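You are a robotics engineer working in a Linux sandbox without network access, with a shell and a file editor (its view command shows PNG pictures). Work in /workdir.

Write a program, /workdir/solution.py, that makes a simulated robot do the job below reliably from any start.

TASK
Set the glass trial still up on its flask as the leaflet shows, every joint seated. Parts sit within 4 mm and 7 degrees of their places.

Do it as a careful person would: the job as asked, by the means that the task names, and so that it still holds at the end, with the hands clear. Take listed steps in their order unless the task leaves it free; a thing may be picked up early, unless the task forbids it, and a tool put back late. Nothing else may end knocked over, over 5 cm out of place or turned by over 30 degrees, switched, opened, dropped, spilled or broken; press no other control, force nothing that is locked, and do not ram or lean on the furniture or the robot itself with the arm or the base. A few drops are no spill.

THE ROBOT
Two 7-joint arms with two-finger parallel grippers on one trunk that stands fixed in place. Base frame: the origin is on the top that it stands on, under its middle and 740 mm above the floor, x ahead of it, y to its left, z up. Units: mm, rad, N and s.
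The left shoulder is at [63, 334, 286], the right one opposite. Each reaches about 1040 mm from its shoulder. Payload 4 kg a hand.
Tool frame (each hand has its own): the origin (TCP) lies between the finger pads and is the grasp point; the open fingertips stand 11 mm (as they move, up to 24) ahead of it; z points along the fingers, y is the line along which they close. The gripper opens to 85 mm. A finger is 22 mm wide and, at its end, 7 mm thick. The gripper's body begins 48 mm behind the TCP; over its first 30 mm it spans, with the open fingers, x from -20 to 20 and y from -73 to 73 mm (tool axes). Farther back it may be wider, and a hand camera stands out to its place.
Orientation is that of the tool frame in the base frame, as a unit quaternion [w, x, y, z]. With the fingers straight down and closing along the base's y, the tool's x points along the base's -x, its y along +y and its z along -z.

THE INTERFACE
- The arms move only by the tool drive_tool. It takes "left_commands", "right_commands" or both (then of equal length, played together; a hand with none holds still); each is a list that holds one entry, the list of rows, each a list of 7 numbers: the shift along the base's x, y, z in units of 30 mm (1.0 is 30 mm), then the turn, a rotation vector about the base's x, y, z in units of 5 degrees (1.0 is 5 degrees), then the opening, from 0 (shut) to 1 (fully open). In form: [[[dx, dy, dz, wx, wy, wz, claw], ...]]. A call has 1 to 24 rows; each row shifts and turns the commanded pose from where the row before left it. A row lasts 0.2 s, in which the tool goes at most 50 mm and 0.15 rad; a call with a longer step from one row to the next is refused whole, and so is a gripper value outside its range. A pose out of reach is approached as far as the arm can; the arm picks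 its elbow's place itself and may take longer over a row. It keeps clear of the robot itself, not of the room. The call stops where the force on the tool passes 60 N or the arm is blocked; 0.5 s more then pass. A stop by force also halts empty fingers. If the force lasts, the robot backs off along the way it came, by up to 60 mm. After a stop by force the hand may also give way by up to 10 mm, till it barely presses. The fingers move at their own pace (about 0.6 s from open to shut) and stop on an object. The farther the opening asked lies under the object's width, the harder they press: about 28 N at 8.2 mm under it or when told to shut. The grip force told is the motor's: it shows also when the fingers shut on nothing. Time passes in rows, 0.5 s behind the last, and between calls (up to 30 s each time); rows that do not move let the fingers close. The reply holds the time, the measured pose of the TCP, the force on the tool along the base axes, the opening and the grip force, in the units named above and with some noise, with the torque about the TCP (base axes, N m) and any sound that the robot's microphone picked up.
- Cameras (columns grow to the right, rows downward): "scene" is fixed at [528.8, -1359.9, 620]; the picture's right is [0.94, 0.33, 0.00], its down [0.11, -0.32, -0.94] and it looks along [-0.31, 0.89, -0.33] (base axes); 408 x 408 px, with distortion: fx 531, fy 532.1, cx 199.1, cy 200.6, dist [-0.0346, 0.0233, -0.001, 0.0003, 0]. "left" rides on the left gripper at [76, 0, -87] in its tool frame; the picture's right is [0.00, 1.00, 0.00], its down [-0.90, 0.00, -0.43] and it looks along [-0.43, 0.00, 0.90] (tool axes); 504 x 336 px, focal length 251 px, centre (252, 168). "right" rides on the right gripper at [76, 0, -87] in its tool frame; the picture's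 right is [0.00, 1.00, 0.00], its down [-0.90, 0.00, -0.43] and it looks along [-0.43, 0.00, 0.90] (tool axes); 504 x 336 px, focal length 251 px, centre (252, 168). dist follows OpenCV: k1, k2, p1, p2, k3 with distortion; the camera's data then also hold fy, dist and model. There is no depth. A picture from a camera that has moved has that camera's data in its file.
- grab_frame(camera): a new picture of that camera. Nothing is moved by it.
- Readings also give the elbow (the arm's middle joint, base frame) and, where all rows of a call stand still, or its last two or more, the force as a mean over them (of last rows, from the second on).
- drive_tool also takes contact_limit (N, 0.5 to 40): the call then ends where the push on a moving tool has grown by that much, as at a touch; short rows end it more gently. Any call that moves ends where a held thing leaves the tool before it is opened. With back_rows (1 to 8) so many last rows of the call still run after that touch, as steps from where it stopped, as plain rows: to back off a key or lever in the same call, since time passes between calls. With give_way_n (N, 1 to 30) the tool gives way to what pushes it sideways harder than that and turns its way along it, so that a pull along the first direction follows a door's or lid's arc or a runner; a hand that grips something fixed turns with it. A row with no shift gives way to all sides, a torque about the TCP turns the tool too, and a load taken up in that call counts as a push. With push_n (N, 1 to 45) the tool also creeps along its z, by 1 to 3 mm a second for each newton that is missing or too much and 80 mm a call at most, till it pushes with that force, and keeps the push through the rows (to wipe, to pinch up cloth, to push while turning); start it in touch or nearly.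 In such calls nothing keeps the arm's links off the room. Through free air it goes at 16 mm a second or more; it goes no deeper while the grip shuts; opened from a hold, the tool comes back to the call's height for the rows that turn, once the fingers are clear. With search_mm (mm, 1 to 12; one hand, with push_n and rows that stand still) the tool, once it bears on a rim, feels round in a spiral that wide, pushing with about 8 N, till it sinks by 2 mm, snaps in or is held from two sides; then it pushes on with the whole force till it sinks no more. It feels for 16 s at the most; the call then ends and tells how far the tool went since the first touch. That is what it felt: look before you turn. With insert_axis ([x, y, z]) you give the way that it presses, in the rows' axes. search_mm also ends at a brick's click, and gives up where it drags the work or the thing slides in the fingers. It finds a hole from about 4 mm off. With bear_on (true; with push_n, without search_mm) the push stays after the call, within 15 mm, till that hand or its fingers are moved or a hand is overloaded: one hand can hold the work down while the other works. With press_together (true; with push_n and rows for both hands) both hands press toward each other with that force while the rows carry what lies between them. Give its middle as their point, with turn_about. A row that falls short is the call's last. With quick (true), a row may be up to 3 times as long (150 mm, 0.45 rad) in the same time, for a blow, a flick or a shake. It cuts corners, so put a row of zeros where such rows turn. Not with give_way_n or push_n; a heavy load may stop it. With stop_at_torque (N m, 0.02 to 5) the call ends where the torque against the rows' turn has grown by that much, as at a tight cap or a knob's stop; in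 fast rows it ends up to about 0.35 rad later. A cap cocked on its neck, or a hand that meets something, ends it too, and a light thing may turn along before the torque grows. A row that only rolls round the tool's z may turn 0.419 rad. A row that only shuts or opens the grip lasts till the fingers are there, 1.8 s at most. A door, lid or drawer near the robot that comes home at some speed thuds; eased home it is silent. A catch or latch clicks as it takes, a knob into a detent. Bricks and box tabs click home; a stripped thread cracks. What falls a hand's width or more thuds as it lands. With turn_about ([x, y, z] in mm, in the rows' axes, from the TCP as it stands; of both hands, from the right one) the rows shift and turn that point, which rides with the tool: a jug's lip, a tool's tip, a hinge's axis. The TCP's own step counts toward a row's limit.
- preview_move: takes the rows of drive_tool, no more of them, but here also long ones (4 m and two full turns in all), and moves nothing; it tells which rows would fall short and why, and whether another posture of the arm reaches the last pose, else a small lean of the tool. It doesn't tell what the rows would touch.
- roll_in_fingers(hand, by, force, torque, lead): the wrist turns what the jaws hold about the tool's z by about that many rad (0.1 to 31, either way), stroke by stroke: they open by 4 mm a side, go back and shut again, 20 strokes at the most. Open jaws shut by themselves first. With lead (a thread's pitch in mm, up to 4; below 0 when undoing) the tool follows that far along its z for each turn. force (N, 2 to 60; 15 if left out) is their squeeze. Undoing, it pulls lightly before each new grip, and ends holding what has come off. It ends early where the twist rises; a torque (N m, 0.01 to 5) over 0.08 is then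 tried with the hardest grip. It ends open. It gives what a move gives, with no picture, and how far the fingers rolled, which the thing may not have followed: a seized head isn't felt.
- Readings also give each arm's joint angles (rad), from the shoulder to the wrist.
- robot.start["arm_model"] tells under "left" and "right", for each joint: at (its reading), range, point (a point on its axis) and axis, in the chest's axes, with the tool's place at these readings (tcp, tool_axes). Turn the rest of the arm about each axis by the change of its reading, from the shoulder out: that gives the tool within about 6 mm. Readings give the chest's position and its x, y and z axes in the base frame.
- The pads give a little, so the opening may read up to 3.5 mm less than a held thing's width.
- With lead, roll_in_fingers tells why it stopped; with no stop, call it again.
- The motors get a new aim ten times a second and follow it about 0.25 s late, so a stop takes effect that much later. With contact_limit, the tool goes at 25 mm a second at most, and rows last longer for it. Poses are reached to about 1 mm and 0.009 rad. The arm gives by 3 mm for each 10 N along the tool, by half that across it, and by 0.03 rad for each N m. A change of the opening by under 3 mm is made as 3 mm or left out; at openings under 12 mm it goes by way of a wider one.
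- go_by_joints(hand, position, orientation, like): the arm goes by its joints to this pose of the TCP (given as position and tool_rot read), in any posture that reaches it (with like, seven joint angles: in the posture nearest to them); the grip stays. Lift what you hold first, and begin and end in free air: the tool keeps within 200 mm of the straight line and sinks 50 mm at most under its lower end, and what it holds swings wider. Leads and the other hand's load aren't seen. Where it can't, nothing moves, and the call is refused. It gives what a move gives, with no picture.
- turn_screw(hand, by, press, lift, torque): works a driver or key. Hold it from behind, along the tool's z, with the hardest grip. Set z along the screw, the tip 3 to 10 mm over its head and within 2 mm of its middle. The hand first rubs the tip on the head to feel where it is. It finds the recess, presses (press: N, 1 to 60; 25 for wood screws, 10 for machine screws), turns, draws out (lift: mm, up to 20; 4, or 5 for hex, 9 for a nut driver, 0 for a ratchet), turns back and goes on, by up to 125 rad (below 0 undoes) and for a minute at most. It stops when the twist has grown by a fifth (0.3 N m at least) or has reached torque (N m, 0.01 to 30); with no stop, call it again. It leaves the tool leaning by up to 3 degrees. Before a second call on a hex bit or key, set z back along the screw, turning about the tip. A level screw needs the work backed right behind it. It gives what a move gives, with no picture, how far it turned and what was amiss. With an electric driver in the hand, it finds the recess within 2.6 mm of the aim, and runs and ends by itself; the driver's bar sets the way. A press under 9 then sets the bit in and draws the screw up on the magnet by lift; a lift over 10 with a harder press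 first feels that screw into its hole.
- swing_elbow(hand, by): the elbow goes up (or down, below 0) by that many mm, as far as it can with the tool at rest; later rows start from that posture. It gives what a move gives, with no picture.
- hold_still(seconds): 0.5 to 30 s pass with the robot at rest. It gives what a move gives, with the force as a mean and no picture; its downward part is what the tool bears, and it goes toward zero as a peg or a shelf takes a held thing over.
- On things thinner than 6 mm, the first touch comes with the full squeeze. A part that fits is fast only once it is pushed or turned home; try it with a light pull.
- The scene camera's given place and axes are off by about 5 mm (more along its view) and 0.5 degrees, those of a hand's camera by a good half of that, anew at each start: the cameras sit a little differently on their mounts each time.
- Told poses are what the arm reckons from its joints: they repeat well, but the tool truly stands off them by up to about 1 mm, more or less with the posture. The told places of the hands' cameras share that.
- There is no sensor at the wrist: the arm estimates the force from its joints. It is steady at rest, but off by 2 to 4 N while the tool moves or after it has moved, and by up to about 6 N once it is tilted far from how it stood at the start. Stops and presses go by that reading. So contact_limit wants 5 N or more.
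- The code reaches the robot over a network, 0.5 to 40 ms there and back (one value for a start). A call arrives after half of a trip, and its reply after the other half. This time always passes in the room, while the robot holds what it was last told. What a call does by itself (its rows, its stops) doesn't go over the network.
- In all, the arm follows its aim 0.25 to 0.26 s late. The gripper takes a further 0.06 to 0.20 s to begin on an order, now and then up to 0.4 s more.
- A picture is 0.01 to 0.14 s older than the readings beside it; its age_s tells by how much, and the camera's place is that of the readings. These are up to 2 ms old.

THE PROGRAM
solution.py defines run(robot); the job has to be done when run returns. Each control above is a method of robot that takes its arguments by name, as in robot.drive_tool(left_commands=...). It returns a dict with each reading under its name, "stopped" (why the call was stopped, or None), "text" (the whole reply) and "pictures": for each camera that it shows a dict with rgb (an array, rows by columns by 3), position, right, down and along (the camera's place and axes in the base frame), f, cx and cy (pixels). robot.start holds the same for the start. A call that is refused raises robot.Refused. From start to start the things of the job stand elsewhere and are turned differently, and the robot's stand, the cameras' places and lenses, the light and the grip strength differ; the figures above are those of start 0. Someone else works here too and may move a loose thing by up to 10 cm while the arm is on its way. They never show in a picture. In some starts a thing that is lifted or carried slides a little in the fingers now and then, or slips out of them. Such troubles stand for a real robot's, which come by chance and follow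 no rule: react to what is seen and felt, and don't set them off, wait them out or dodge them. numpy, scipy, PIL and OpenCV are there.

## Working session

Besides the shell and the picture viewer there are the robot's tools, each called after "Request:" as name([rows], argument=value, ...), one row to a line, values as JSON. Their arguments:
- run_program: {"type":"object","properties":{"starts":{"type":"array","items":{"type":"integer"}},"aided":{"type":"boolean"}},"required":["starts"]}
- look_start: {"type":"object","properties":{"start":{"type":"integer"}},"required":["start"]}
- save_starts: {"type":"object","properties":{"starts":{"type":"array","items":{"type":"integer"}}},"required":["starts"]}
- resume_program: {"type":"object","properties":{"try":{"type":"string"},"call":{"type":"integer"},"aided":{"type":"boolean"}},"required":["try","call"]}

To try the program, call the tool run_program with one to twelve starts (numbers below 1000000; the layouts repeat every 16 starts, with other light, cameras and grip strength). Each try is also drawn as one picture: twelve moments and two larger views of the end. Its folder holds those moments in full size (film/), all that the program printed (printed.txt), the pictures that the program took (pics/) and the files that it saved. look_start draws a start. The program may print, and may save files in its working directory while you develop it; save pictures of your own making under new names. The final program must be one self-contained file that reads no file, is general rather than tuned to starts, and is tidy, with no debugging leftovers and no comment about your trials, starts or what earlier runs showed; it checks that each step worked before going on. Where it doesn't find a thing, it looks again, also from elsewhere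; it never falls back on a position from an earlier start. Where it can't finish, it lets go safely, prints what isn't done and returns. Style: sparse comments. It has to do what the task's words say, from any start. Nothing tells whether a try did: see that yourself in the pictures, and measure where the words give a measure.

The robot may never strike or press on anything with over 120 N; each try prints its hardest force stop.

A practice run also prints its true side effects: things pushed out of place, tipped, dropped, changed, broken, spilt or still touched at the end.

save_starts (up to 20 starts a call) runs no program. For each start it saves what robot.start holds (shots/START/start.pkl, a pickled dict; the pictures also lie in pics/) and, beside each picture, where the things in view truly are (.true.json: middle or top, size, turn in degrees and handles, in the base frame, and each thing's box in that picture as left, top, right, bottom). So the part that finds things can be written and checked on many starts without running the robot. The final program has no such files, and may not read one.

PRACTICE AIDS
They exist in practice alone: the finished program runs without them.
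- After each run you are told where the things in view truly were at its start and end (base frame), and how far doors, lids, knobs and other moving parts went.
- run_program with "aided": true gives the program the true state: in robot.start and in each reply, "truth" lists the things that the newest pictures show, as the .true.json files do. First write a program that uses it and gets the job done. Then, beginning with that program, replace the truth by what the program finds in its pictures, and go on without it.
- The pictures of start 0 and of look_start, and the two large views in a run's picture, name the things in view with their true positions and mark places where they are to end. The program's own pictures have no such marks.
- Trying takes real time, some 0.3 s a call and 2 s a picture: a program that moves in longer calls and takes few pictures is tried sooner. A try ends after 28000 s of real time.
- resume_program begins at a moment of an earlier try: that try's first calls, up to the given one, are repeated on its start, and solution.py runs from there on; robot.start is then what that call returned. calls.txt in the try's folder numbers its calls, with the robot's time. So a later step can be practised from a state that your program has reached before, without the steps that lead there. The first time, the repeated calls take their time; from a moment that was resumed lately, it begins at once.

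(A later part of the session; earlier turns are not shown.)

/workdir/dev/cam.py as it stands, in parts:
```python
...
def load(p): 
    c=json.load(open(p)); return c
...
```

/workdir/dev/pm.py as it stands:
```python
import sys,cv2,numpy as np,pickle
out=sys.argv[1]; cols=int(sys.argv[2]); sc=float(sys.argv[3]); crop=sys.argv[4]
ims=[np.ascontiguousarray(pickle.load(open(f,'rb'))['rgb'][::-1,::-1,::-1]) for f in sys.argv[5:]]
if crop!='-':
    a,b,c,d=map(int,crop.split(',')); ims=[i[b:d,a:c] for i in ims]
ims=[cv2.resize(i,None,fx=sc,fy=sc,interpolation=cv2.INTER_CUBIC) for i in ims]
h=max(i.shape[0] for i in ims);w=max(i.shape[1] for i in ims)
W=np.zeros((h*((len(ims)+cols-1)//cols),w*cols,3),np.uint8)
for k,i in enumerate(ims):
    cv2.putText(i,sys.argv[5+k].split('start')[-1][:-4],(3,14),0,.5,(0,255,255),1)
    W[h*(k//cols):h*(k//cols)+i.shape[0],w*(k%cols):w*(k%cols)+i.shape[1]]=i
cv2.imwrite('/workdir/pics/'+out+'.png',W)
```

```bash
cd /workdir; grep -E "TRY|=====" runs/008_start6/log.txt | cut -c1-150; awk '/===== stopper/,/===== still/' runs/008_start6/log.txt | cut -c1-190 | head -70
```

```text
===== thermometer adapter
## TRY thermometer adapter (2, 0) over seat [0.9 0.5 0.2] [-0.7, -2.8, 6.8]
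## TRY thermometer adapter (0, 2) over seat [-0.2  1.2  0.3] [0.5, -6.8, -0.9]
## TRY thermometer adapter (-3, 0) over seat [-4.1  1.2 24.1] [-0.3, -1.6, 1.1]
## TRY thermometer adapter (0, -3) over seat [ 0.6 -1.8 -0.1] [-1.0, 1.1, 5.6]
## TRY thermometer adapter (2.8, 2.8) over seat [ 3.5  3.4 23.8] [1.7, -2.1, -0.1]
## TRY thermometer adapter (-3.5, 3.5) over seat [-3.4  2.8 24. ] [0.0, -1.9, 0.9]
===== thermometer
## TRY thermometer (2, 0) over seat [1.5 0.2 0.1] [-1.4, -2.1, 5.3]
## TRY thermometer (0, 2) over seat [ 0.2  1.4 -0. ] [-2.9, -4.2, 6.0]
## TRY thermometer (-3, 0) over seat [-2.3 -0.3 -0.1] [1.2, -1.6, 7.3]
## TRY thermometer (0, -3) over seat [ 0.3 -2.4 -0.2] [-0.5, -0.4, 7.5]
## TRY thermometer (2.8, 2.8) over seat [ 2.5  3.1 93.8] [-0.1, -2.9, -2.6]
## TRY thermometer (-3.5, 3.5) over seat [-3.   3.2 93.8] [-2.2, -2.6, 2.5]
===== feed funnel
## TRY feed funnel (2, 0) over seat [ 1.1 -0.   0.1] [-2.9, -4.8, -0.3]
## TRY feed funnel (0, 2) over seat [0.4 0.8 0.1] [-0.8, -5.6, -0.4]
## TRY feed funnel (-3, 0) over seat [-1.1  0.3  0.1] [0.2, -4.8, 5.4]
## TRY feed funnel (0, -3) over seat [ 0.6 -0.6 -0.1] [-0.9, -1.7, 1.1]
## TRY feed funnel (2.8, 2.8) over seat [ 3.7  1.7 23.9] [0.0, -2.0, 0.0]
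## TRY feed funnel (-3.5, 3.5) over seat [-3.7  3.  24. ] [-1.1, -4.3, 0.5]
===== stopper
## TRY stopper (2, 0) over seat [ 1.1  0.3 -0.4] [-0.5, -2.0, 0.2]
## TRY stopper (0, 2) over seat [ 1.   0.5 -0.3] [-0.4, -2.2, 5.3]
## TRY stopper (-3, 0) over seat [-0.9 -0.5  0. ] [1.1, -2.5, 3.7]
## TRY stopper (0, -3) over seat [ 0.8 -3.  -0.1] [0.0, -2.0, 0.7]
## TRY stopper (2.8, 2.8) over seat [ 2.7  3.  23.3] [0.6, -3.7, 0.2]
## TRY stopper (-3.5, 3.5) over seat [-3.4  2.7 23.9] [0.3, -2.2, -0.1]
===== packed column
## TRY packed column (2, 0) over seat [ 3.  -2.1 32.1] [0.8, -2.2, -0.9]
## TRY packed column (0, 2) over seat [ 0.1  1.1 31. ] [1.5, -2.7, -0.3]
## TRY packed column (-3, 0) over seat [-3.5  0.6 31. ] [0.7, -3.3, -1.9]
## TRY packed column (0, -3) over seat [ 0.6 -3.4 30.8] [0.9, -1.8, 0.6]
## TRY packed column (2.8, 2.8) over seat [ 2.6  2.9 30.9] [-0.9, 0.1, 0.1]
## TRY packed column (-3.5, 3.5) over seat [-3.5  2.8 31. ] [0.0, -1.4, -1.2]
===== still head
## TRY still head (2, 0) over seat [ 2.4  0.5 -4.4] [0.2, -2.5, -0.8]
## TRY still head (0, 2) over seat [ 0.5  2.6 -3.3] [0.2, -2.4, -0.6]
## TRY still head (-3, 0) over seat [-2.8  1.  -3.8] [-0.6, -2.9, -0.7]
## TRY still head (0, -3) over seat [ 0.6 -1.3 -3.8] [-0.2, -2.0, -1.2]
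## TRY still head (2.8, 2.8) over seat [ 2.5  4.3 -3.7] [-0.5, -3.5, -0.6]
## TRY still head (-3.5, 3.5) over seat [-3.5  4.3 -2.6] [0.7, -1.4, -0.6]
===== cold finger
## TRY cold finger (2, 0) over seat [ 1.5  0.7 -3.1] [0.5, -4.1, -0.1]
## TRY cold finger (0, 2) over seat [-0.5  2.9 -2.7] [1.2, -3.0, -1.0]
## TRY cold finger (-3, 0) over seat [-3.9  0.8 -2.5] [0.0, -3.5, 0.2]
## TRY cold finger (0, -3) over seat [-1.2 -2.  -2.2] [2.3, -2.8, -0.6]
## TRY cold finger (2.8, 2.8) over seat [ 2.1  3.8 -2.6] [-1.2, -2.2, 0.0]
## TRY cold finger (-3.5, 3.5) over seat [-4.5  4.7 -1.7] [1.3, -0.2, 0.0]
===== stopper
 180.1 [ 218.8 -108.5  255.9] e [-1.2  0.4  0.6] [-0.2 -0.  -0. ] F [-1.7, -1.5, -0.3] w 43.2 0.2 rel [-53.8, -196.5, -206.9] y90.0 t0
 181.6 [ 219.9 -279.2  199.1] e [-0.1  0.8 -0.9] [ 0.2 -0.2  0.1] F [-1.7, -0.7, 0.3] w 43.2 0.0 rel [-54.9, -25.8, -150.1] y90.0 t0
 182.9 [ 165.1 -303.8  130.2] e [ 0.1  1.2 -0.8] [-0.1 -0.2 -0. ] F [0.3, -1.7, 0.6] w 43.2 0.2 rel [-0.1, -1.2, -81.2] y90.0 t0
 185.4 [ 164.9 -304.2   80.5] e [-0.1  0.8 -0.5] [-0.1 -0.2 -0. ] F [-1.6, -2.0, 0.0] w 43.2 0.1 rel [0.1, -0.8, -31.5] y90.0 t0
 187.0 [ 164.7 -304.    81.3]  F [-0.2, -2.3, -1.5] w 20.8 29.0 rel [-0.7, -1.0, -32.3] y90.0 t0
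 188.4 [ 164.6 -303.2  117.4] e [-0.1  0.8  0.1] [-0.1 -0.2 -0. ] F [-0.1, -1.7, -2.6] w 20.8 28.9 rel [-0.6, -0.8, -32.4] y90.0 t0
 189.3 [ 229.6 -262.9  118.2] e [-0.4  1.1  0.9] [-0.2 -0.  -0. ] F [1.2, -2.1, -1.1] w 20.8 28.5 rel [-0.6, -1.1, -33.2] y90.0 t0
 191.2 [ 249.3 -108.2  282. ] e [-0.7  0.8 -0.3] [-0.1 -0.2  0.1] F [-0.6, -1.5, -0.2] w 20.8 28.6 rel [-0.3, -0.8, -32.0] y90.0 t0
 192.5 [ 114.5 -108.4  282.9] e [-0.2  0.6  0.6] [-0.2 -0.3 -0. ] F [1.0, -1.7, 0.0] w 20.8 28.5 rel [-0.5, -0.6, -31.9] y90.0 t0
 193.2 [ 114.6 -108.8  275.2] e [-0.1  0.2 -0.1] [-0.1 -0.2 -0. ] F [1.4, -2.1, -1.7] w 20.8 29.0 rel [-0.6, -0.2, -32.2] y90.0 t0
 193.9 [ 116.3 -108.6  275.3] e [-0.4  0.4  0. ] [-0.1 -0.2  0.1] F [0.7, -3.0, -0.6] w 20.8 28.8 rel [-0.3, -0.4, -32.3] y90.0 t0
 196.1 [ 115.8 -108.7  242.9] e [-0.9  0.3  2.6] [0. 0. 0.] F [-0.5, -2.0, 0.2] w 20.8 28.2 rel [0.2, -1.3, -31.9] y90.0 t0 stopped in row 7 (left hand): the force on the tool changed by as 
## TRY stopper (2, 0) over seat [ 1.1  0.3 -0.4] [-0.5, -2.0, 0.2]
 197.4 [ 116.3 -108.6  276. ] e [0.5 0.1 0.7] [0.2 0.1 0.1] F [1.3, -3.1, -1.6] w 20.8 28.7 rel [-0.3, -0.4, -32.0] y90.0 t0
 198.1 [ 115.2 -107.3  275.1] e [ 0.5 -0.3 -0.2] [0.2 0.1 0.1] F [1.2, -2.6, -1.7] w 20.8 29.0 rel [-0.2, -0.7, -32.1] y90.0 t0
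 200.0 [ 115.7 -108.5  243. ] e [ 1.  -1.5  2.7] [-0.2  0.1  0.1] F [-0.4, -2.2, 5.3] w 20.8 28.6 rel [-0.7, -0.5, -32.0] y90.0 t0
## TRY stopper (0, 2) over seat [ 1.   0.5 -0.3] [-0.4, -2.2, 5.3]
 201.3 [ 117.1 -108.2  275.8] e [1.4 0.3 0.5] [0.2 0.2 0.1] F [0.9, -3.0, -1.4] w 20.8 29.0 rel [-0.1, -0.8, -32.8] y90.0 t0
 202.0 [ 112.9 -108.9  275.4] e [1.2 0.1 0.1] [0.2 0.2 0.1] F [0.6, -3.1, -2.1] w 20.8 29.1 rel [-0.9, -1.1, -32.4] y90.0 t0
 203.9 [ 113.8 -109.5  243.3] e [ 2.1 -0.5  3. ] [ 0.  -0.   0.1] F [1.1, -2.5, 3.7] w 20.8 29.2 rel [0.2, -0.5, -32.3] y90.0 t0
## TRY stopper (-3, 0) over seat [-0.9 -0.5  0. ] [1.1, -2.5, 3.7]
 205.2 [ 114.9 -109.6  275.8] e [ 1.1 -0.1  0.5] [0.3 0.2 0.1] F [-1.1, -1.4, -1.8] w 20.8 28.5 rel [-0.9, -0.4, -32.8] y90.0 t0
 205.9 [ 115.6 -112.   275.7] e [0.9 0.  0.4] [0.3 0.2 0.1] F [1.3, -1.5, -2.1] w 20.8 28.5 rel [-0.6, -1.0, -32.7] y90.0 t0
 208.1 [ 115.5 -112.   243.2] e [0.8 0.  2.9] [0. 0. 0.] F [0.0, -2.0, 0.7] w 20.8 29.3 rel [-0.5, 0.0, -32.2] y90.0 t1 stopped in row 7 (left hand): the force on the tool changed by as much
## TRY stopper (0, -3) over seat [ 0.8 -3.  -0.1] [0.0, -2.0, 0.7]
 209.4 [ 115.3 -111.6  275.7] e [-0.2  0.4  0.4] [-0.2 -0.3  0.1] F [-0.3, -2.9, -4.1] w 20.8 28.4 rel [-0.3, -0.4, -32.7] y90.0 t0
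 210.1 [ 117.5 -106.5  275.3] e [ 0.  -0.3  0. ] [-0.2 -0.3  0.1] F [-0.1, -3.5, -1.1] w 20.8 28.5 rel [-0.5, -0.5, -32.3] y90.0 t0
 211.4 [ 117.4 -106.   266.6] e [-0.1  0.2 26.3] [0. 0. 0.] F [0.6, -3.7, 0.2] w 20.8 28.9 rel [-0.4, 0.0, -32.6] y90.0 t4 stopped in row 4 (left hand): the force on the tool changed by as m
## TRY stopper (2.8, 2.8) over seat [ 2.7  3.  23.3] [0.6, -3.7, 0.2]
 212.1 [ 118.4 -106.   275.8] e [1.  0.  0.5] [-0.2  0.3 -0. ] F [-0.6, -3.3, -1.1] w 20.8 29.1 rel [-0.4, 0.0, -32.8] y90.0 t3
 212.8 [ 111.  -105.6  275.3] e [-0.2 -0.1  0. ] [-0.1  0.2 -0. ] F [0.3, -1.6, -0.9] w 20.8 28.8 rel [0.0, -0.4, -32.3] y90.0 t4
 214.2 [ 111.3 -106.3  267.2] e [ 0.1 -0.8 26.9] [0. 0. 0.] F [0.3, -2.2, -0.1] w 20.8 28.9 rel [-0.3, -0.7, -32.2] y90.0 t3 stopped in row 4 (left hand): the force on the tool changed by as
## TRY stopper (-3.5, 3.5) over seat [-3.4  2.7 23.9] [0.3, -2.2, -0.1]
 214.9 [ 111.2 -105.9  275.5] e [-0.1  0.4  0.2] [ 0.2 -0.2 -0. ] F [0.9, -4.1, -2.1] w 20.8 28.6 rel [-0.2, -0.1, -32.5] y90.0 t4
 215.6 [ 114.9 -108.2  275.1] e [ 0.2  0.8 -0.2] [ 0.3 -0.1 -0. ] F [-0.3, -1.5, -1.4] w 20.8 29.0 rel [0.1, 0.2, -32.1] y90.0 t4
 216.8 [ 114.8 -107.8  266.6] e [ 0.1  1.2 29.3] [0. 0. 0.] F [-0.1, -2.3, 1.7] w 20.8 29.4 rel [0.2, -0.2, -32.6] y90.0 t4 stopped in row 4 (left hand): the force on the tool changed by as 
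   over seat [ 0.1  1.2 23.3]
 217.7 [ 114.8 -107.8  266.5]  F [0.0, -2.2, 0.8] w 30.8 0.0 rel [-1.8, -46.2, -117.5] y-10.0 t86
 218.8 [ 114.8 -107.7  311.9] e [0.  0.1 0.4] [ 0.   0.2 -0. ] F [-0.5, -2.5, -2.4] w 30.8 0.1 rel [-1.8, -46.3, -162.9] y-10.0 t86
===== packed column
 220.1 [ 220.4 -108.   311. ] e [ 0.4 -0.3 -0.9] [ 0.1  0.3 -0.1] F [-0.8, -2.1, -1.2] w 45.6 0.2 rel [-55.4, 245.0, -245.0] y90.0 t0
 222.2 [164.3 137.2 156. ] e [-0.7  0.2  0. ] [-0.1  0.2 -0.1] F [-0.4, -3.8, -1.0] w 45.6 0.0 rel [0.7, -0.2, -90.0] y90.0 t0
 224.7 [164.1 136.8 105.7] e [-0.9 -0.2 -0.3] [ 0.   0.2 -0.1] F [0.7, -2.7, 0.8] w 45.6 0.0 rel [0.9, 0.2, -39.7] y90.0 t0
 226.2 [164.1 136.8 105.8]  F [0.8, -3.0, 1.2] w 24.4 28.6 rel [0.9, 0.2, -39.8] y90.0 t1
 227.6 [164.3 136.4 142.2] e [ 0.2 -0.4  0.4] [-0.   0.3 -0.1] F [0.1, -3.0, -2.4] w 24.4 29.2 rel [-0.3, 0.6, -40.2] y90.0 t1
 228.6 [229.9 177.3 141.4] e [-0.1  0.5 -0.4] [ 0.   0.2 -0.1] F [-0.2, -3.4, -2.2] w 24.4 28.8 rel [0.1, -0.3, -39.4] y90.0 t1
 231.1 [ 249.  -150.7  324.8] e [-1.  -0.5  0. ] [ 0.2  0.3 -0.1] F [0.6, -0.9, -0.4] w 24.4 28.2 rel [0.0, -0.3, -39.8] y90.0 t1
 232.4 [ 113.7 -150.2  324.3] e [-0.4  0.  -0.5] [ 0.   0.2 -0.1] F [1.2, -1.3, -1.7] w 24.4 29.4 rel [0.3, 0.2, -40.3] y90.0 t1
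 233.5 [ 114.1 -153.8  239.9] e [-0.  -3.6 12.1] [0. 0. 0.] F [1.3, -1.7, 21.1] w 24.0 28.6 rel [0.9, 1.8, -37.9] y90.0 t2
 234.2 [ 115.3 -151.6  233.7] e [-0.8 -1.4  5.9] [0. 0. 0.] F [-1.5, -4.3, 30.4] w 24.4 28.1 rel [-0.3, 0.6, -31.7] y90.0 t1
 235.4 [ 117.1 -152.3  227.9] e [ 1.  -2.1 35.1] [0. 0. 0.] F [0.8, -2.2, -0.9] w 24.0 28.3 rel [-0.1, 0.3, -23.9] y90.0 t1 stopped in row 3 (left hand): the force on the tool changed by as 
## TRY packed column (2, 0) over seat [ 3.  -2.1 32.1] [0.8, -2.2, -0.9]
 236.1 [ 116.9 -152.6  228.6] e [-0.2 -0.3  0.8] [-0.  -0.2 -0.1] F [0.0, -1.3, -0.6] w 24.0 28.3 rel [0.1, 0.6, -23.6] y90.0 t2
 236.8 [ 113.3 -148.1  228. ] e [-0.8  0.1  0.2] [-0.  -0.2 -0.1] F [-1.2, -2.7, -0.8] w 24.0 28.2 rel [-0.3, 1.1, -24.0] y90.0 t2
 237.9 [ 114.2 -149.1  226.8] e [ 0.1 -0.9 34. ] [0. 0. 0.] F [1.5, -2.7, -0.3] w 24.0 28.6 rel [-0.2, 1.1, -23.8] y90.0 t2 stopped in row 3 (left hand): the force on the tool changed by as 
## TRY packed column (0, 2) over seat [ 0.1  1.1 31. ] [1.5, -2.7, -0.3]
 238.6 [ 113.4 -148.3  227.5] e [-0.8  0.8 -0.3] [-0.  -0.2 -0.1] F [1.1, -3.6, -1.6] w 24.0 29.2 rel [-0.4, 1.3, -23.5] y90.0 t2
 239.3 [ 110.8 -149.6  227.7] e [-0.3  0.6 -0.1] [-0.  -0.2 -0.1] F [1.7, -3.3, -2.2] w 24.0 28.2 rel [0.2, 0.6, -23.7] y90.0 t2
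 240.3 [ 110.6 -149.6  226.8] e [-0.5  0.6 34. ] [0. 0. 0.] F [0.7, -3.3, -1.9] w 24.0 28.4 rel [0.4, 0.6, -23.8] y90.0 t2 stopped in row 3 (left hand): the force on the tool changed by as m
## TRY packed column (-3, 0) over seat [-3.5  0.6 31. ] [0.7, -3.3, -1.9]
 241.0 [ 110.7 -149.6  227.8] e [0.1 0.  0. ] [ 0.4  0.3 -0.1] F [1.1, -3.0, -2.7] w 24.0 28.5 rel [-0.7, 0.6, -23.8] y90.0 t2
 241.7 [ 113.9 -153.1  227.5] e [-0.2  0.1 -0.3] [ 0.4  0.3 -0.1] F [-1.3, -1.5, -1.2] w 24.0 28.2 rel [0.1, 1.1, -23.5] y90.0 t2
 242.8 [ 114.7 -153.6  226.6] e [ 0.6 -0.4 33.8] [0. 0. 0.] F [0.9, -1.8, 0.6] w 24.0 28.9 rel [-0.7, 0.6, -23.6] y90.0 t2 stopped in row 3 (left hand): the force on the tool changed by as m
## TRY packed column (0, -3) over seat [ 0.6 -3.4 30.8] [0.9, -1.8, 0.6]
 243.5 [ 114.  -152.8  227.4] e [-0.7  0.8 -0.4] [-0.3  0.2  0.5] F [-1.3, -2.4, 0.8] w 24.0 28.8 rel [0.0, 0.8, -23.4] y90.0 t1
 244.2 [ 116.1 -146.6  227.7] e [-0.8  0.8 -0.1] [-0.4  0.3  0.5] F [0.0, -3.5, -2.8] w 24.0 28.4 rel [-0.1, 0.6, -23.7] y90.0 t1
 245.2 [ 116.7 -147.3  226.7] e [-0.2  0.1 33.9] [0. 0. 0.] F [-0.9, 0.1, 0.1] w 24.0 28.7 rel [-0.7, 1.3, -23.7] y90.0 t1 stopped in row 3 (left hand): the force on the tool changed by as m
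## TRY packed column (2.8, 2.8) over seat [ 2.6  2.9 30.9] [-0.9, 0.1, 0.1]
 245.9 [ 116.6 -146.9  227.5] e [-0.1  0.4 -0.3] [ 0.1 -0.1 -0.1] F [-0.1, -2.1, -1.0] w 24.0 28.3 rel [-0.6, 0.9, -23.5] y90.0 t2
```

```bash
cd /workdir; R=runs/007_start9; python3 dev/pm.py m1 4 4 200,60,305,290 $R/p0c.pkl $R/p2c.pkl $R/p3c.pkl $R/p4c.pkl;  python3 dev/pm.py m2 4 4 200,40,305,290 $R/p5c.pkl $R/p6c.pkl $R/p6a.pkl $R/p2b.pkl
```

```text
(no output)
```

View /workdir/pics/m1.png

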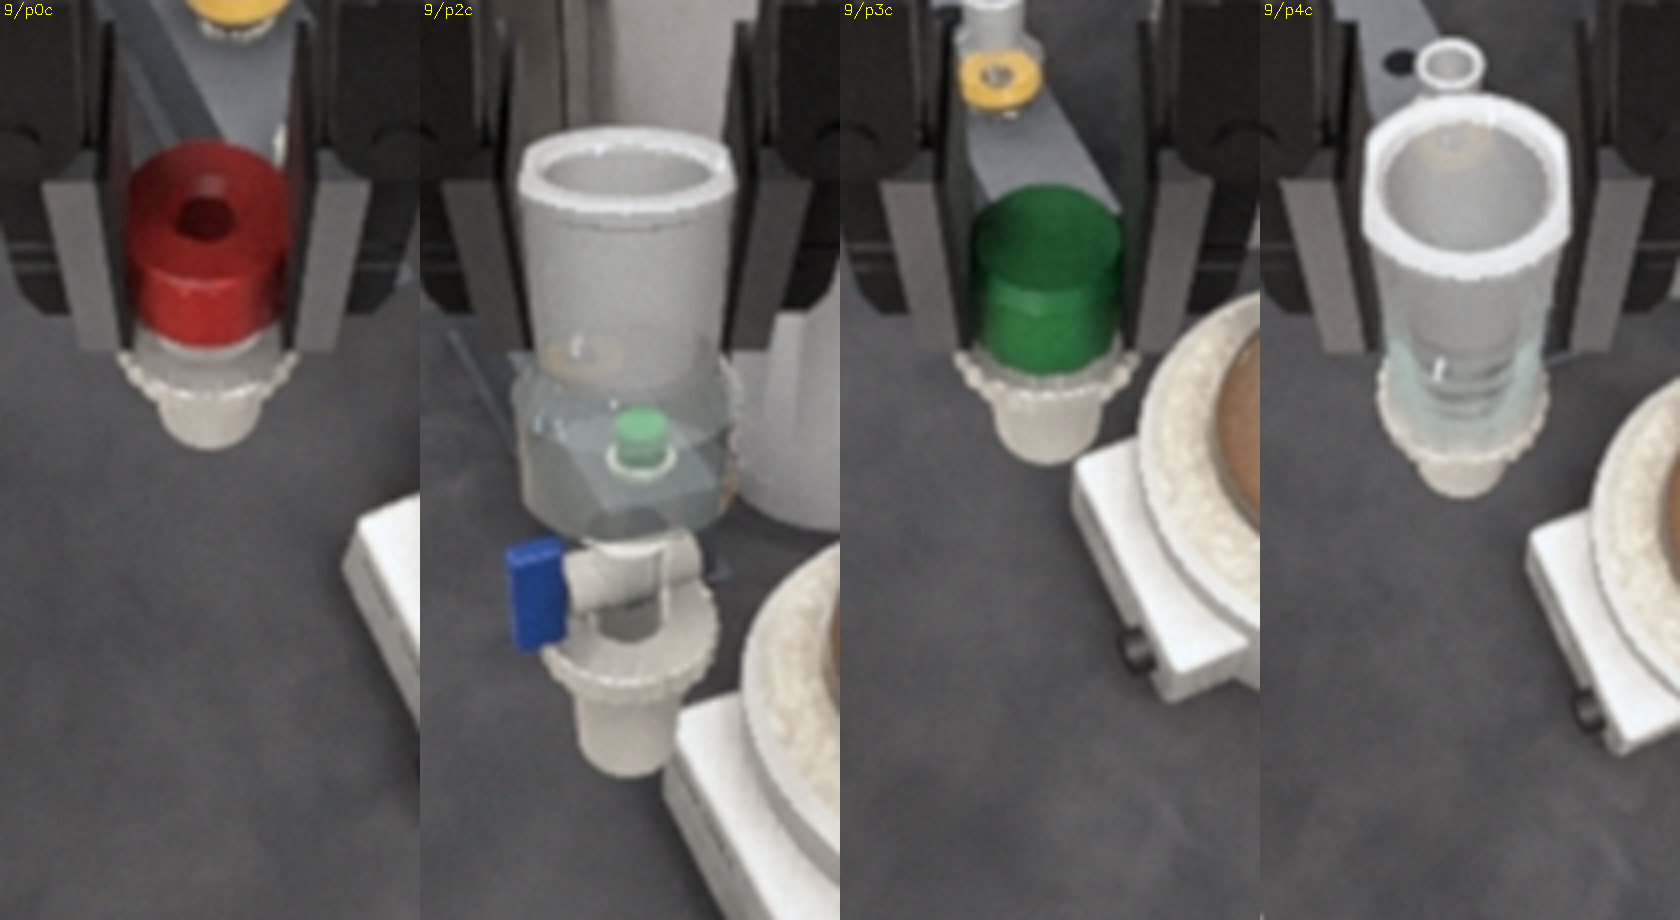

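View /workdir/pics/m2.png

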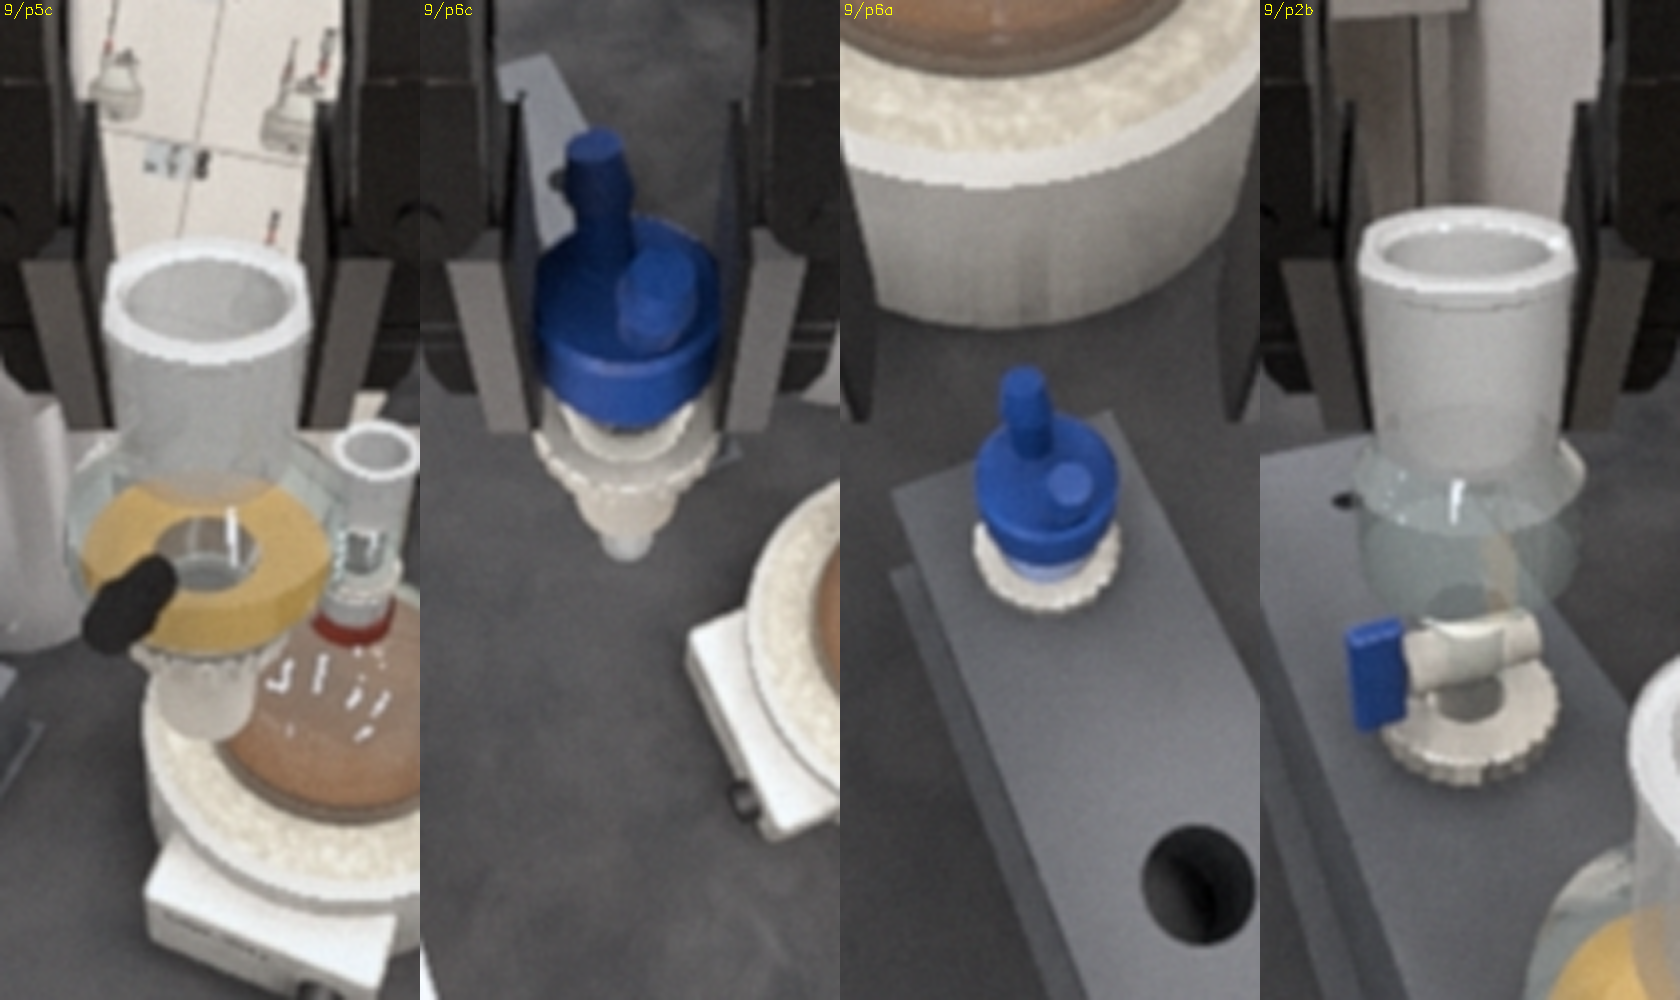

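```bash
cd /workdir; cat > dev/vis.py <<'E'
import cv2
import numpy as np
from scipy.optimize import least_squares
from scipy.spatial.transform import Rotation

WHITE = np.array([1, 1, 1]) / 3
BLACK = -WHITE
RED, GREEN, BLUE = 1.5 * np.eye(3) - 0.5
YELLOW = -BLUE


def pose(position=(0, 0, 0), turn=(0, 0, 0)):
    """A 4 x 4 pose from a position (mm) and a rotation vector (degrees)."""
    matrix = np.eye(4)
    matrix[:3, :3] = Rotation.from_rotvec(np.radians(turn)).as_matrix()
    matrix[:3, 3] = position
    return matrix


def upright(position, yaw=0):
    return pose(position, (0, 0, yaw))


def apply(matrix, points):
    return np.asarray(points) @ matrix[:3, :3].T + matrix[:3, 3]


def rod(colour, start, start_radius, end, end_radius):
    axis = np.subtract(end, start)
    across = np.linalg.svd(axis[None])[2][1:]
    angle = np.linspace(0, 2 * np.pi, 48, endpoint=False)
    circle = np.c_[np.cos(angle), np.sin(angle)] @ across
    return colour, np.r_[start + start_radius * circle, end + end_radius * circle]


def band(colour, low, low_radius, high, high_radius=None):
    return rod(colour, (0, 0, low), low_radius, (0, 0, high), high_radius or low_radius)


def block(colour, xs, ys, zs):
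    return colour, np.array([(x, y, z) for x in xs for y in ys for z in zs], float)


class View:
    def __init__(self, picture, mount):
        self.rgb = np.asarray(picture['rgb'], np.float32)
        self.told = np.eye(4)
        self.told[:3] = np.array([picture[k] for k in ('right', 'down', 'along', 'position')]).T
        self.focal, self.centre = picture['f'], np.array([picture['cx'], picture['cy']])
        self.camera = self.told @ mount
        self.slopes = {}

    def pixels(self, points):
        local = (points - self.camera[:3, 3]) @ self.camera[:3, :3]
        return self.focal * local[..., :2] / np.maximum(local[..., 2:], 1) + self.centre

    def contrast(self, pixels, weights, blur):
        if blur not in self.slopes:
            soft = cv2.GaussianBlur(self.rgb, (0, 0), blur) * np.hypot(blur, 1) / 8
            self.slopes[blur] = [cv2.Sobel(soft, -1, 1 - k, k) for k in (0, 1)]
        pixels = pixels.astype(np.float32)
        step = sum((cv2.remap(slope, pixels, None, cv2.INTER_LINEAR) * weights[:, k]).sum(-1)
                   for k, slope in enumerate(self.slopes[blur]))
        return step / (np.abs(step) + 12)

    def outline(self, solids, where):
        shapes = []
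        for colour, cloud in solids:
            points = apply(where, cloud)
            flat = self.pixels(points).astype(np.float32)
            order = cv2.convexHull(flat, returnPoints=False)[:, 0]
            shapes.append((colour, points[order], flat[order], np.linalg.norm(points.mean(0) - self.camera[:3, 3])))
        found, weights = [], []
        for colour, points, flat, distance in shapes:
            sides = np.roll(flat, -1, 0) - flat
            length = np.linalg.norm(sides, axis=1) + 1e-6
            ends = np.cumsum(length)
            along = np.arange(0, ends[-1], max(1.5, ends[-1] / 120))
            k = np.searchsorted(ends, along)
            share = (1 - (ends[k] - along) / length[k])[:, None]
            spots = flat[k] + share * sides[k]
            shown = np.ones(len(k), bool)
            for other_colour, _, hull, other_distance in shapes:
                if hull is not flat and len(hull) > 2 and (other_colour is colour or other_distance < distance - 1):
                    shown &= [cv2.pointPolygonTest(hull, tuple(map(float, s)), True) < -1 for s in spots]
            inward = np.c_[-sides[k, 1], sides[k, 0]] / length[k, None]
            found.append((points[k] + share * (np.roll(points, -1, 0)[k] - points[k]))[shown])
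            weights.append(inward[shown, :, None] * colour)
        return np.concatenate(found), np.concatenate(weights).astype(np.float32)
E
cat > dev/v1.py <<'E'
import sys; sys.path.insert(0,'/workdir/dev')
from vis import *
import pickle,time
def L(s,n): return pickle.load(open(f'/workdir/runs/007_start{s}/{n}.pkl','rb'))
d=L(6,'c0'); v=View(d,np.eye(4))
sq=np.array([[0,0],[10,0],[10,10],[0,10],[5,5]],np.float32); print(cv2.convexHull(sq,returnPoints=False).T)
p,w=v.outline([band(WHITE,138,13,140)],upright((115,-150,0)))
uv=v.pixels(p); c=uv.mean(0); print(len(p),((c-uv)*w[:,:,0]).sum(1).min())
E
python3 dev/v1.py
```

```text
[[0 1 2 3]]
78 5.905086861281567
```

```bash
cd /workdir; cat >> dev/vis.py <<'E'


def fit(views, solids, guess, spread, pivot=0):
    """The pose near the guess whose outline lies best on the pictures' edges, and how well it does (up to 1).

    The spread is the guess's doubt along and about its own axes (mm, degrees), turns being about the pivot height.
    """
    random = np.random.default_rng(0)
    spread = np.array(spread, float)
    free = np.flatnonzero(spread)
    base = guess @ pose((0, 0, pivot))
    mean, cov = np.zeros(len(free)), np.eye(len(free))
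    best = guess
    for blur in (2.0, 1.2, 0.7):
        edges = [(view, *view.outline(solids, best)) for view in views]
        edges = [(view, apply(np.linalg.inv(best @ pose((0, 0, pivot))), points), weights) for view, points, weights in edges]
        cov = cov + np.diag(np.minimum(1, 0.3 * blur / spread[free]) ** 2)
        for count in (1200, 400, 400, 400) if blur == 2.0 else (300,) * 4:
            draws = np.r_[[mean], random.multivariate_normal(mean, cov, count)]
            moves = np.zeros((len(draws), 6))
            moves[:, free] = draws * spread[free]
            turns = base[:3, :3] @ Rotation.from_rotvec(np.radians(moves[:, 3:])).as_matrix()
            shifts = apply(base, moves[:, :3])
            match = np.mean([view.contrast(view.pixels(points @ turns.transpose(0, 2, 1) + shifts[:, None]), weights, blur).mean(1)
                             for view, points, weights in edges], 0)
            order = np.argsort(0.002 * (draws ** 2).sum(1) - match)[:30]
            mean = draws[order[:10]].mean(0)
            cov = 1.5 * (draws[order] - mean).T @ (draws[order] - mean) / len(order)
        move = np.zeros(6)
        move[free] = mean * spread[free]
        best = base @ pose(move[:3], move[3:]) @ pose((0, 0, -pivot))
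    return best, match[order[0]]


def rim(top):
    return [band(WHITE, top - 2, 13, top), band(BLACK, top - 0.01, 9.9, top)]


NECKS = np.array([[0, -40, 136], [0, 0, 140], [0, 40, 136.]])


def calibrate(views, flask):
    seen = []
    for view in views:
        necks = [solid for x, y, z in NECKS for solid in [(c, p + (x, y, 0)) for c, p in rim(z)]]
        rough, _ = fit([view], necks, flask, (6, 6, 0, 0, 0, 3))
        for neck in NECKS:
            found, match = fit([view], rim(0), rough @ pose(neck), (1.5, 1.5, 0, 0, 0, 0))
            if match > 0.25:
                seen.append((view, neck, view.pixels(found[:3, 3]), match))

    def misfit(x):
        errors = []
        for view, neck, pixel, _ in seen:
            view.camera = view.told @ pose(x[:3], x[3:6])
            errors.extend(view.pixels(apply(flask @ upright(x[6:9], x[9]), neck)) - pixel)
        return np.r_[errors, x / (3, 3, 3, 0.3, 0.3, 0.3, 20, 20, 0.5, 20)]

    result = least_squares(misfit, np.zeros(10), loss='soft_l1')
    x = result.x
    return pose(x[:3], x[3:6]), flask @ upright(x[6:9], x[9]), result, seen
E
cat > dev/v1.py <<'E'
import sys; sys.path.insert(0,'/workdir/dev')
from vis import *
import pickle,time
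np.set_printoptions(precision=2,suppress=True,linewidth=170)
def L(s,n): return pickle.load(open(f'/workdir/runs/007_start{s}/{n}.pkl','rb'))
M={}
for s in range(6,14):
    t=time.time()
    vs=[View(L(s,f'c{i}'),np.eye(4)) for i in range(4)]
    m,f,r,seen=calibrate(vs,upright((117,-148,0),1))
    M[s]=m
    print(s,r.x[:6],f[:3,3],round(1+r.x[9],2),len(seen),'res',np.abs(r.fun[:-10]).max().round(2),np.std(r.fun[:-10]).round(2),np.array([x[3] for x in seen]).min().round(2),round(time.time()-t,1))
pickle.dump(M,open('/workdir/dev/mounts.pkl','wb'))
E
python3 dev/v1.py
```

```text
6 [ 0.88  2.66 -2.43 -0.09  0.07 -0.01] [ 115.18 -150.28   -0.08] -0.04 12 res 0.75 0.22 0.51 1.9
7 [-0.97  1.33  0.47  0.02  0.03 -0.01] [ 114.92 -148.78   -0.12] 0.15 12 res 0.6 0.32 0.62 1.8
8 [-1.1  -0.09  0.73 -0.01 -0.04  0.03] [ 114.93 -150.98    0.11] 0.38 12 res 0.41 0.17 0.64 1.6
9 [ 0.23  2.77 -4.6  -0.05  0.06  0.03] [ 114.74 -149.34   -0.2 ] 0.16 12 res 0.82 0.27 0.48 1.7
10 [ 2.16  0.96 -6.9   0.04  0.05  0.01] [ 115.49 -150.02   -0.36] 0.41 12 res 0.86 0.32 0.44 1.7
11 [ 0.97  1.23 -3.03 -0.03  0.03  0.02] [ 115.53 -149.44   -0.15] 0.01 12 res 1.08 0.35 0.53 1.7
12 [-2.51 -1.38  5.84  0.14 -0.04 -0.  ] [ 114.94 -149.22   -0.09] -0.32 12 res 0.63 0.33 0.59 1.7
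13 [-0.95 -0.88  1.17  0.03 -0.01  0.  ] [ 115.17 -149.33   -0.01] 0.06 12 res 0.58 0.24 0.65 1.6
```

```bash
cd /workdir; cat > dev/models.py <<'E'
from vis import *
def build(g):
    JOINT=[band(WHITE,-24,g['tipr'],0,g['coner']),band(WHITE,0,g['colr'],4)]
    return {
    0:JOINT+[band(RED,g['a0'],g['ar'],28)],
    1:[band(YELLOW,g['t0'],g['tr'],0),band(YELLOW,g['tc1'],g['tr'],61),band(BLACK,0,6.5,g['tc1']),band(RED,-93,g['tbr'],g['t0'])],
    2:JOINT+rim(76)+[block(BLUE,(g['fx0'],g['fx1']),(-g['fy'],g['fy']),(g['fz0'],g['fz1']))],
    3:JOINT+[band(GREEN,g['s0'],g['sr'],21)],
    4:JOINT+rim(56),
    5:JOINT+rim(60)+[band(YELLOW,g['h0'],g['hr0'],g['h1'],g['hr1']),rod(BLACK,(g['sx0'],0,g['sz0']),g['spr'],(g['sx1'],0,g['sz1']),g['spr'])],
    6:JOINT+[band(WHITE,-43,g['cfr'],-24),band(BLUE,g['c0'],g['cr'],g['c1'])]+[rod(BLUE,(0,s*g['by0'],g['c1']),g['br0'],(0,s*g['by1'],g['bz1']),g['br1']) for s in(-1,1)]}
G=dict(tipr=8,coner=9.4,colr=13.3,a0=12,ar=11.2,t0=-82,tr=3.25,tc1=13,tbr=3,fx0=10,fx1=18,fy=2,fz0=8,fz1=24,s0=5,sr=10.5,h0=10,hr0=16,h1=16,hr1=18,sx0=20,sz0=25,sx1=32,sz1=22,spr=4,cfr=4.5,c0=19,cr=12,c1=30,by0=6,by1=9.5,br0=3.8,br1=3,bz1=45)
E
cat > dev/v2.py <<'E'
import sys; sys.path.insert(0,'/workdir/dev')
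from models import *
import pickle,time
np.set_printoptions(precision=2,suppress=True,linewidth=170)
def L(s,n): return pickle.load(open(f'/workdir/runs/007_start{s}/{n}.pkl','rb'))
M=pickle.load(open('/workdir/dev/mounts.pkl','rb'))
NAMES=['thermometer adapter','thermometer','feed funnel','stopper','packed column','still head','cold finger']
MID=[(0,0,2),(0,0,-16),(1.5,0,26),(0,0,-1.5),(0,0,16),(6,0,18),(0,0,1)]
def truth(d,k):
    T=[t for t in d['truth'] if t['name']==NAMES[k]]
    return upright(np.array(T[0]['centre'])-MID[k],T[0]['yaw']-90) if T else None
def draw(v,solids,T,box=(200,40,305,330),sc=3):
    im=cv2.resize(np.ascontiguousarray(v.rgb[:,:,::-1]).astype(np.uint8),None,fx=sc,fy=sc,interpolation=cv2.INTER_CUBIC)
    p,w=v.outline(solids,T)
    for u in v.pixels(p): cv2.circle(im,tuple(int(round(x)) for x in ((u+.5)*sc-.5)*8),5,(255,0,255),-1,cv2.LINE_AA,3)
    return im[::-1,::-1][box[1]*sc:box[3]*sc,box[0]*sc:box[2]*sc]
if __name__=='__main__':
    s=int(sys.argv[1]); S=build(G); o=[]
    for k in range(7):
        d=L(s,f'p{k}c'); v=View(d,M[s]); T=truth(d,k)
        F,m=fit([v],S[k],T,(1.5,1.5,.5,1,1,0),30); print(k,F[:3,3]-T[:3,3],F[:2,2]*57,round(m,2))
        o.append(draw(v,S[k],F,(208,40,296,335)))
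    cv2.imwrite('/workdir/pics/m1.png',np.hstack(o))
E
python3 dev/v2.py 9
```

```text
0 [-0.49  0.37 -0.7 ] [ 0.25 -0.7 ] 0.39
1 [-0.73  0.94 -0.38] [0.4  0.87] 0.49
2 [-0.87  0.08 -1.44] [-0.33 -0.9 ] 0.46
3 [ 0.44  0.3  -0.74] [0.6 1. ] 0.32
4 [-0.22  0.13 -0.53] [-0.5   0.29] 0.62
5 [-0.5   0.12 -0.98] [-1.3   0.38] 0.43
6 [-0.6   0.69 -0.3 ] [-0.27 -0.39] 0.53
```

View /workdir/pics/m1.png

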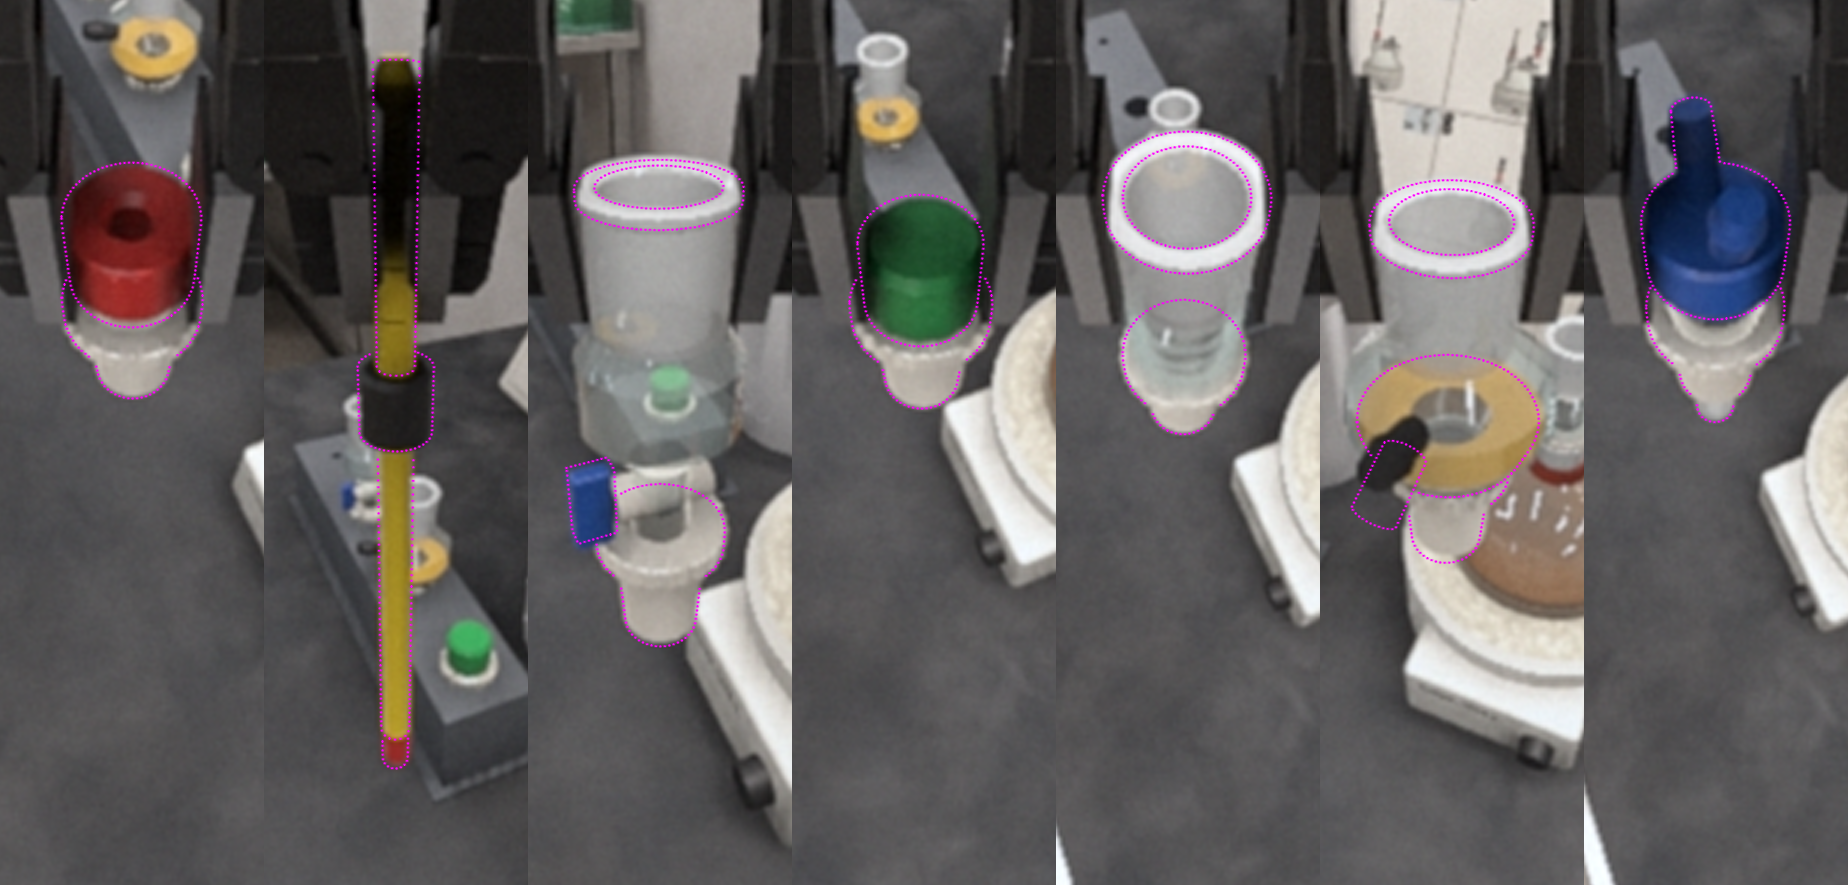

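```bash
cd /workdir; cat > dev/v3.py <<'E'
import sys; sys.path.insert(0,'/workdir/dev')
from v2 import *
import models
G=dict(G); G.update(sx0=16,sz0=29,sx1=30,sz1=28,spr=3.7,a0=14,rr=13,rin=9.9,rth=2,colh=4)
def build2(g):
    import vis
    models.rim=lambda top:[band(WHITE,top-g['rth'],g['rr'],top),band(BLACK,top-.01,g['rin'],top)]
    return build(g)
USE={0:['p0a','p0c','p0e','p0f','p1e','p5f','end'],1:['p1a','p1c','p1e','p1f','p5f','end'],2:['p2a','p2c','p2e','p2f','p1b','s2','end'],3:['p3a','p3c','p3e','p3f','p4f','p5f','end'],4:['p4a','p4c','p4f','p0a','s0'],5:['p5a','p5c','p5e','p5f','p3a','p6f','s3','end'],6:['p6a','p6c','p6e','p6f','p0a','end']}
PAR={0:['a0','ar','tipr','coner','colr'],1:['t0','tr','tc1','tbr'],2:['fx0','fx1','fy','fz0','fz1','tipr','coner','colr','rr','rin','rth'],3:['s0','sr','tipr','coner','colr'],4:['rr','rin','rth','tipr','colr'],5:['h0','hr0','h1','hr1','sx0','sz0','sx1','sz1','spr','rr','rin','rth'],6:['cfr','c0','cr','c1','by0','by1','br0','br1','bz1']}
for k in range(7):
    g=dict(G); data=[]
    for s in (6,8,9,10,12):
        for n in USE[k]:
            d=L(s,n); T=truth(d,k)
            if T is not None: data.append([View(d,M[s]),T,T,n])
    def score(g):
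        S=build2(g)[k]; t=0
        for v,T,F,n in data:
            S_=S if n.endswith('c') else [x for x in S if x[1][:,2].min()>-1 or (k==1 and x[0] is YELLOW)]
            p,w=v.outline(S_,F); t+=v.contrast(v.pixels(p)[None],w,0.7).mean()
        return t/len(data)
    for it in range(2):
        S=build2(g)[k]
        for e in data:
            S_=S if e[3].endswith('c') else [x for x in S if x[1][:,2].min()>-1 or (k==1 and x[0] is YELLOW)]
            e[2]=fit([e[0]],S_,e[1],(.5,.5,.2,.2 if k!=1 else 1,.2 if k!=1 else 1,0),20)[0]
        b=score(g)
        for st in (1,.3):
            for p in PAR[k]:
                for sg in(1,-1):
                    for _ in range(4):
                        h=dict(g); h[p]+=sg*st; c=score(h)
                        if c>b+1e-4: g,b=h,c
                        else: break
    print(k,round(b,3),{p:round(g[p],1) for p in PAR[k]},np.mean([e[2][:3,3]-e[1][:3,3] for e in data],0),flush=True)
E
time python3 dev/v3.py
```

```text
0 0.571 {'a0': 14.3, 'ar': 10.9, 'tipr': 8, 'coner': 6.4, 'colr': 13.6} [ 0.36 -0.18 -0.06]
1 0.478 {'t0': -74.7, 'tr': 3.0, 'tc1': 12, 'tbr': 3} [-0.01 -0.07  0.  ]
2 0.54 {'fx0': 10.4, 'fx1': 17.7, 'fy': 2, 'fz0': 6.7, 'fz1': 23, 'tipr': 7.4, 'coner': 9.4, 'colr': 13.6, 'rr': 13, 'rin': 9.3, 'rth': 0.4} [ 0.37  0.07 -0.27]
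3 0.53 {'s0': 6.4, 'sr': 9.9, 'tipr': 7.7, 'coner': 9.4, 'colr': 13.6} [ 0.44  0.09 -0.18]
4 0.667 {'rr': 13.3, 'rin': 9.9, 'rth': 0.8, 'tipr': 8, 'colr': 13.3} [ 0.19 -0.1  -0.03]
5 0.535 {'h0': 13.3, 'hr0': 16, 'h1': 15.7, 'hr1': 18.3, 'sx0': 17.6, 'sz0': 27.8, 'sx1': 29.7, 'sz1': 32.6, 'spr': 3.7, 'rr': 13, 'rin': 9.6, 'rth': 0.7} [ 0.34  0.07 -0.1 ]
6 0.592 {'cfr': 4.5, 'c0': 19.7, 'cr': 12, 'c1': 30.3, 'by0': 6.3, 'by1': 9.5, 'br0': 4.5, 'br1': 3.3, 'bz1': 45} [-0.12 -0.38  0.08]
real	1m11.911s
user	1m11.182s
sys	0m2.519s
```

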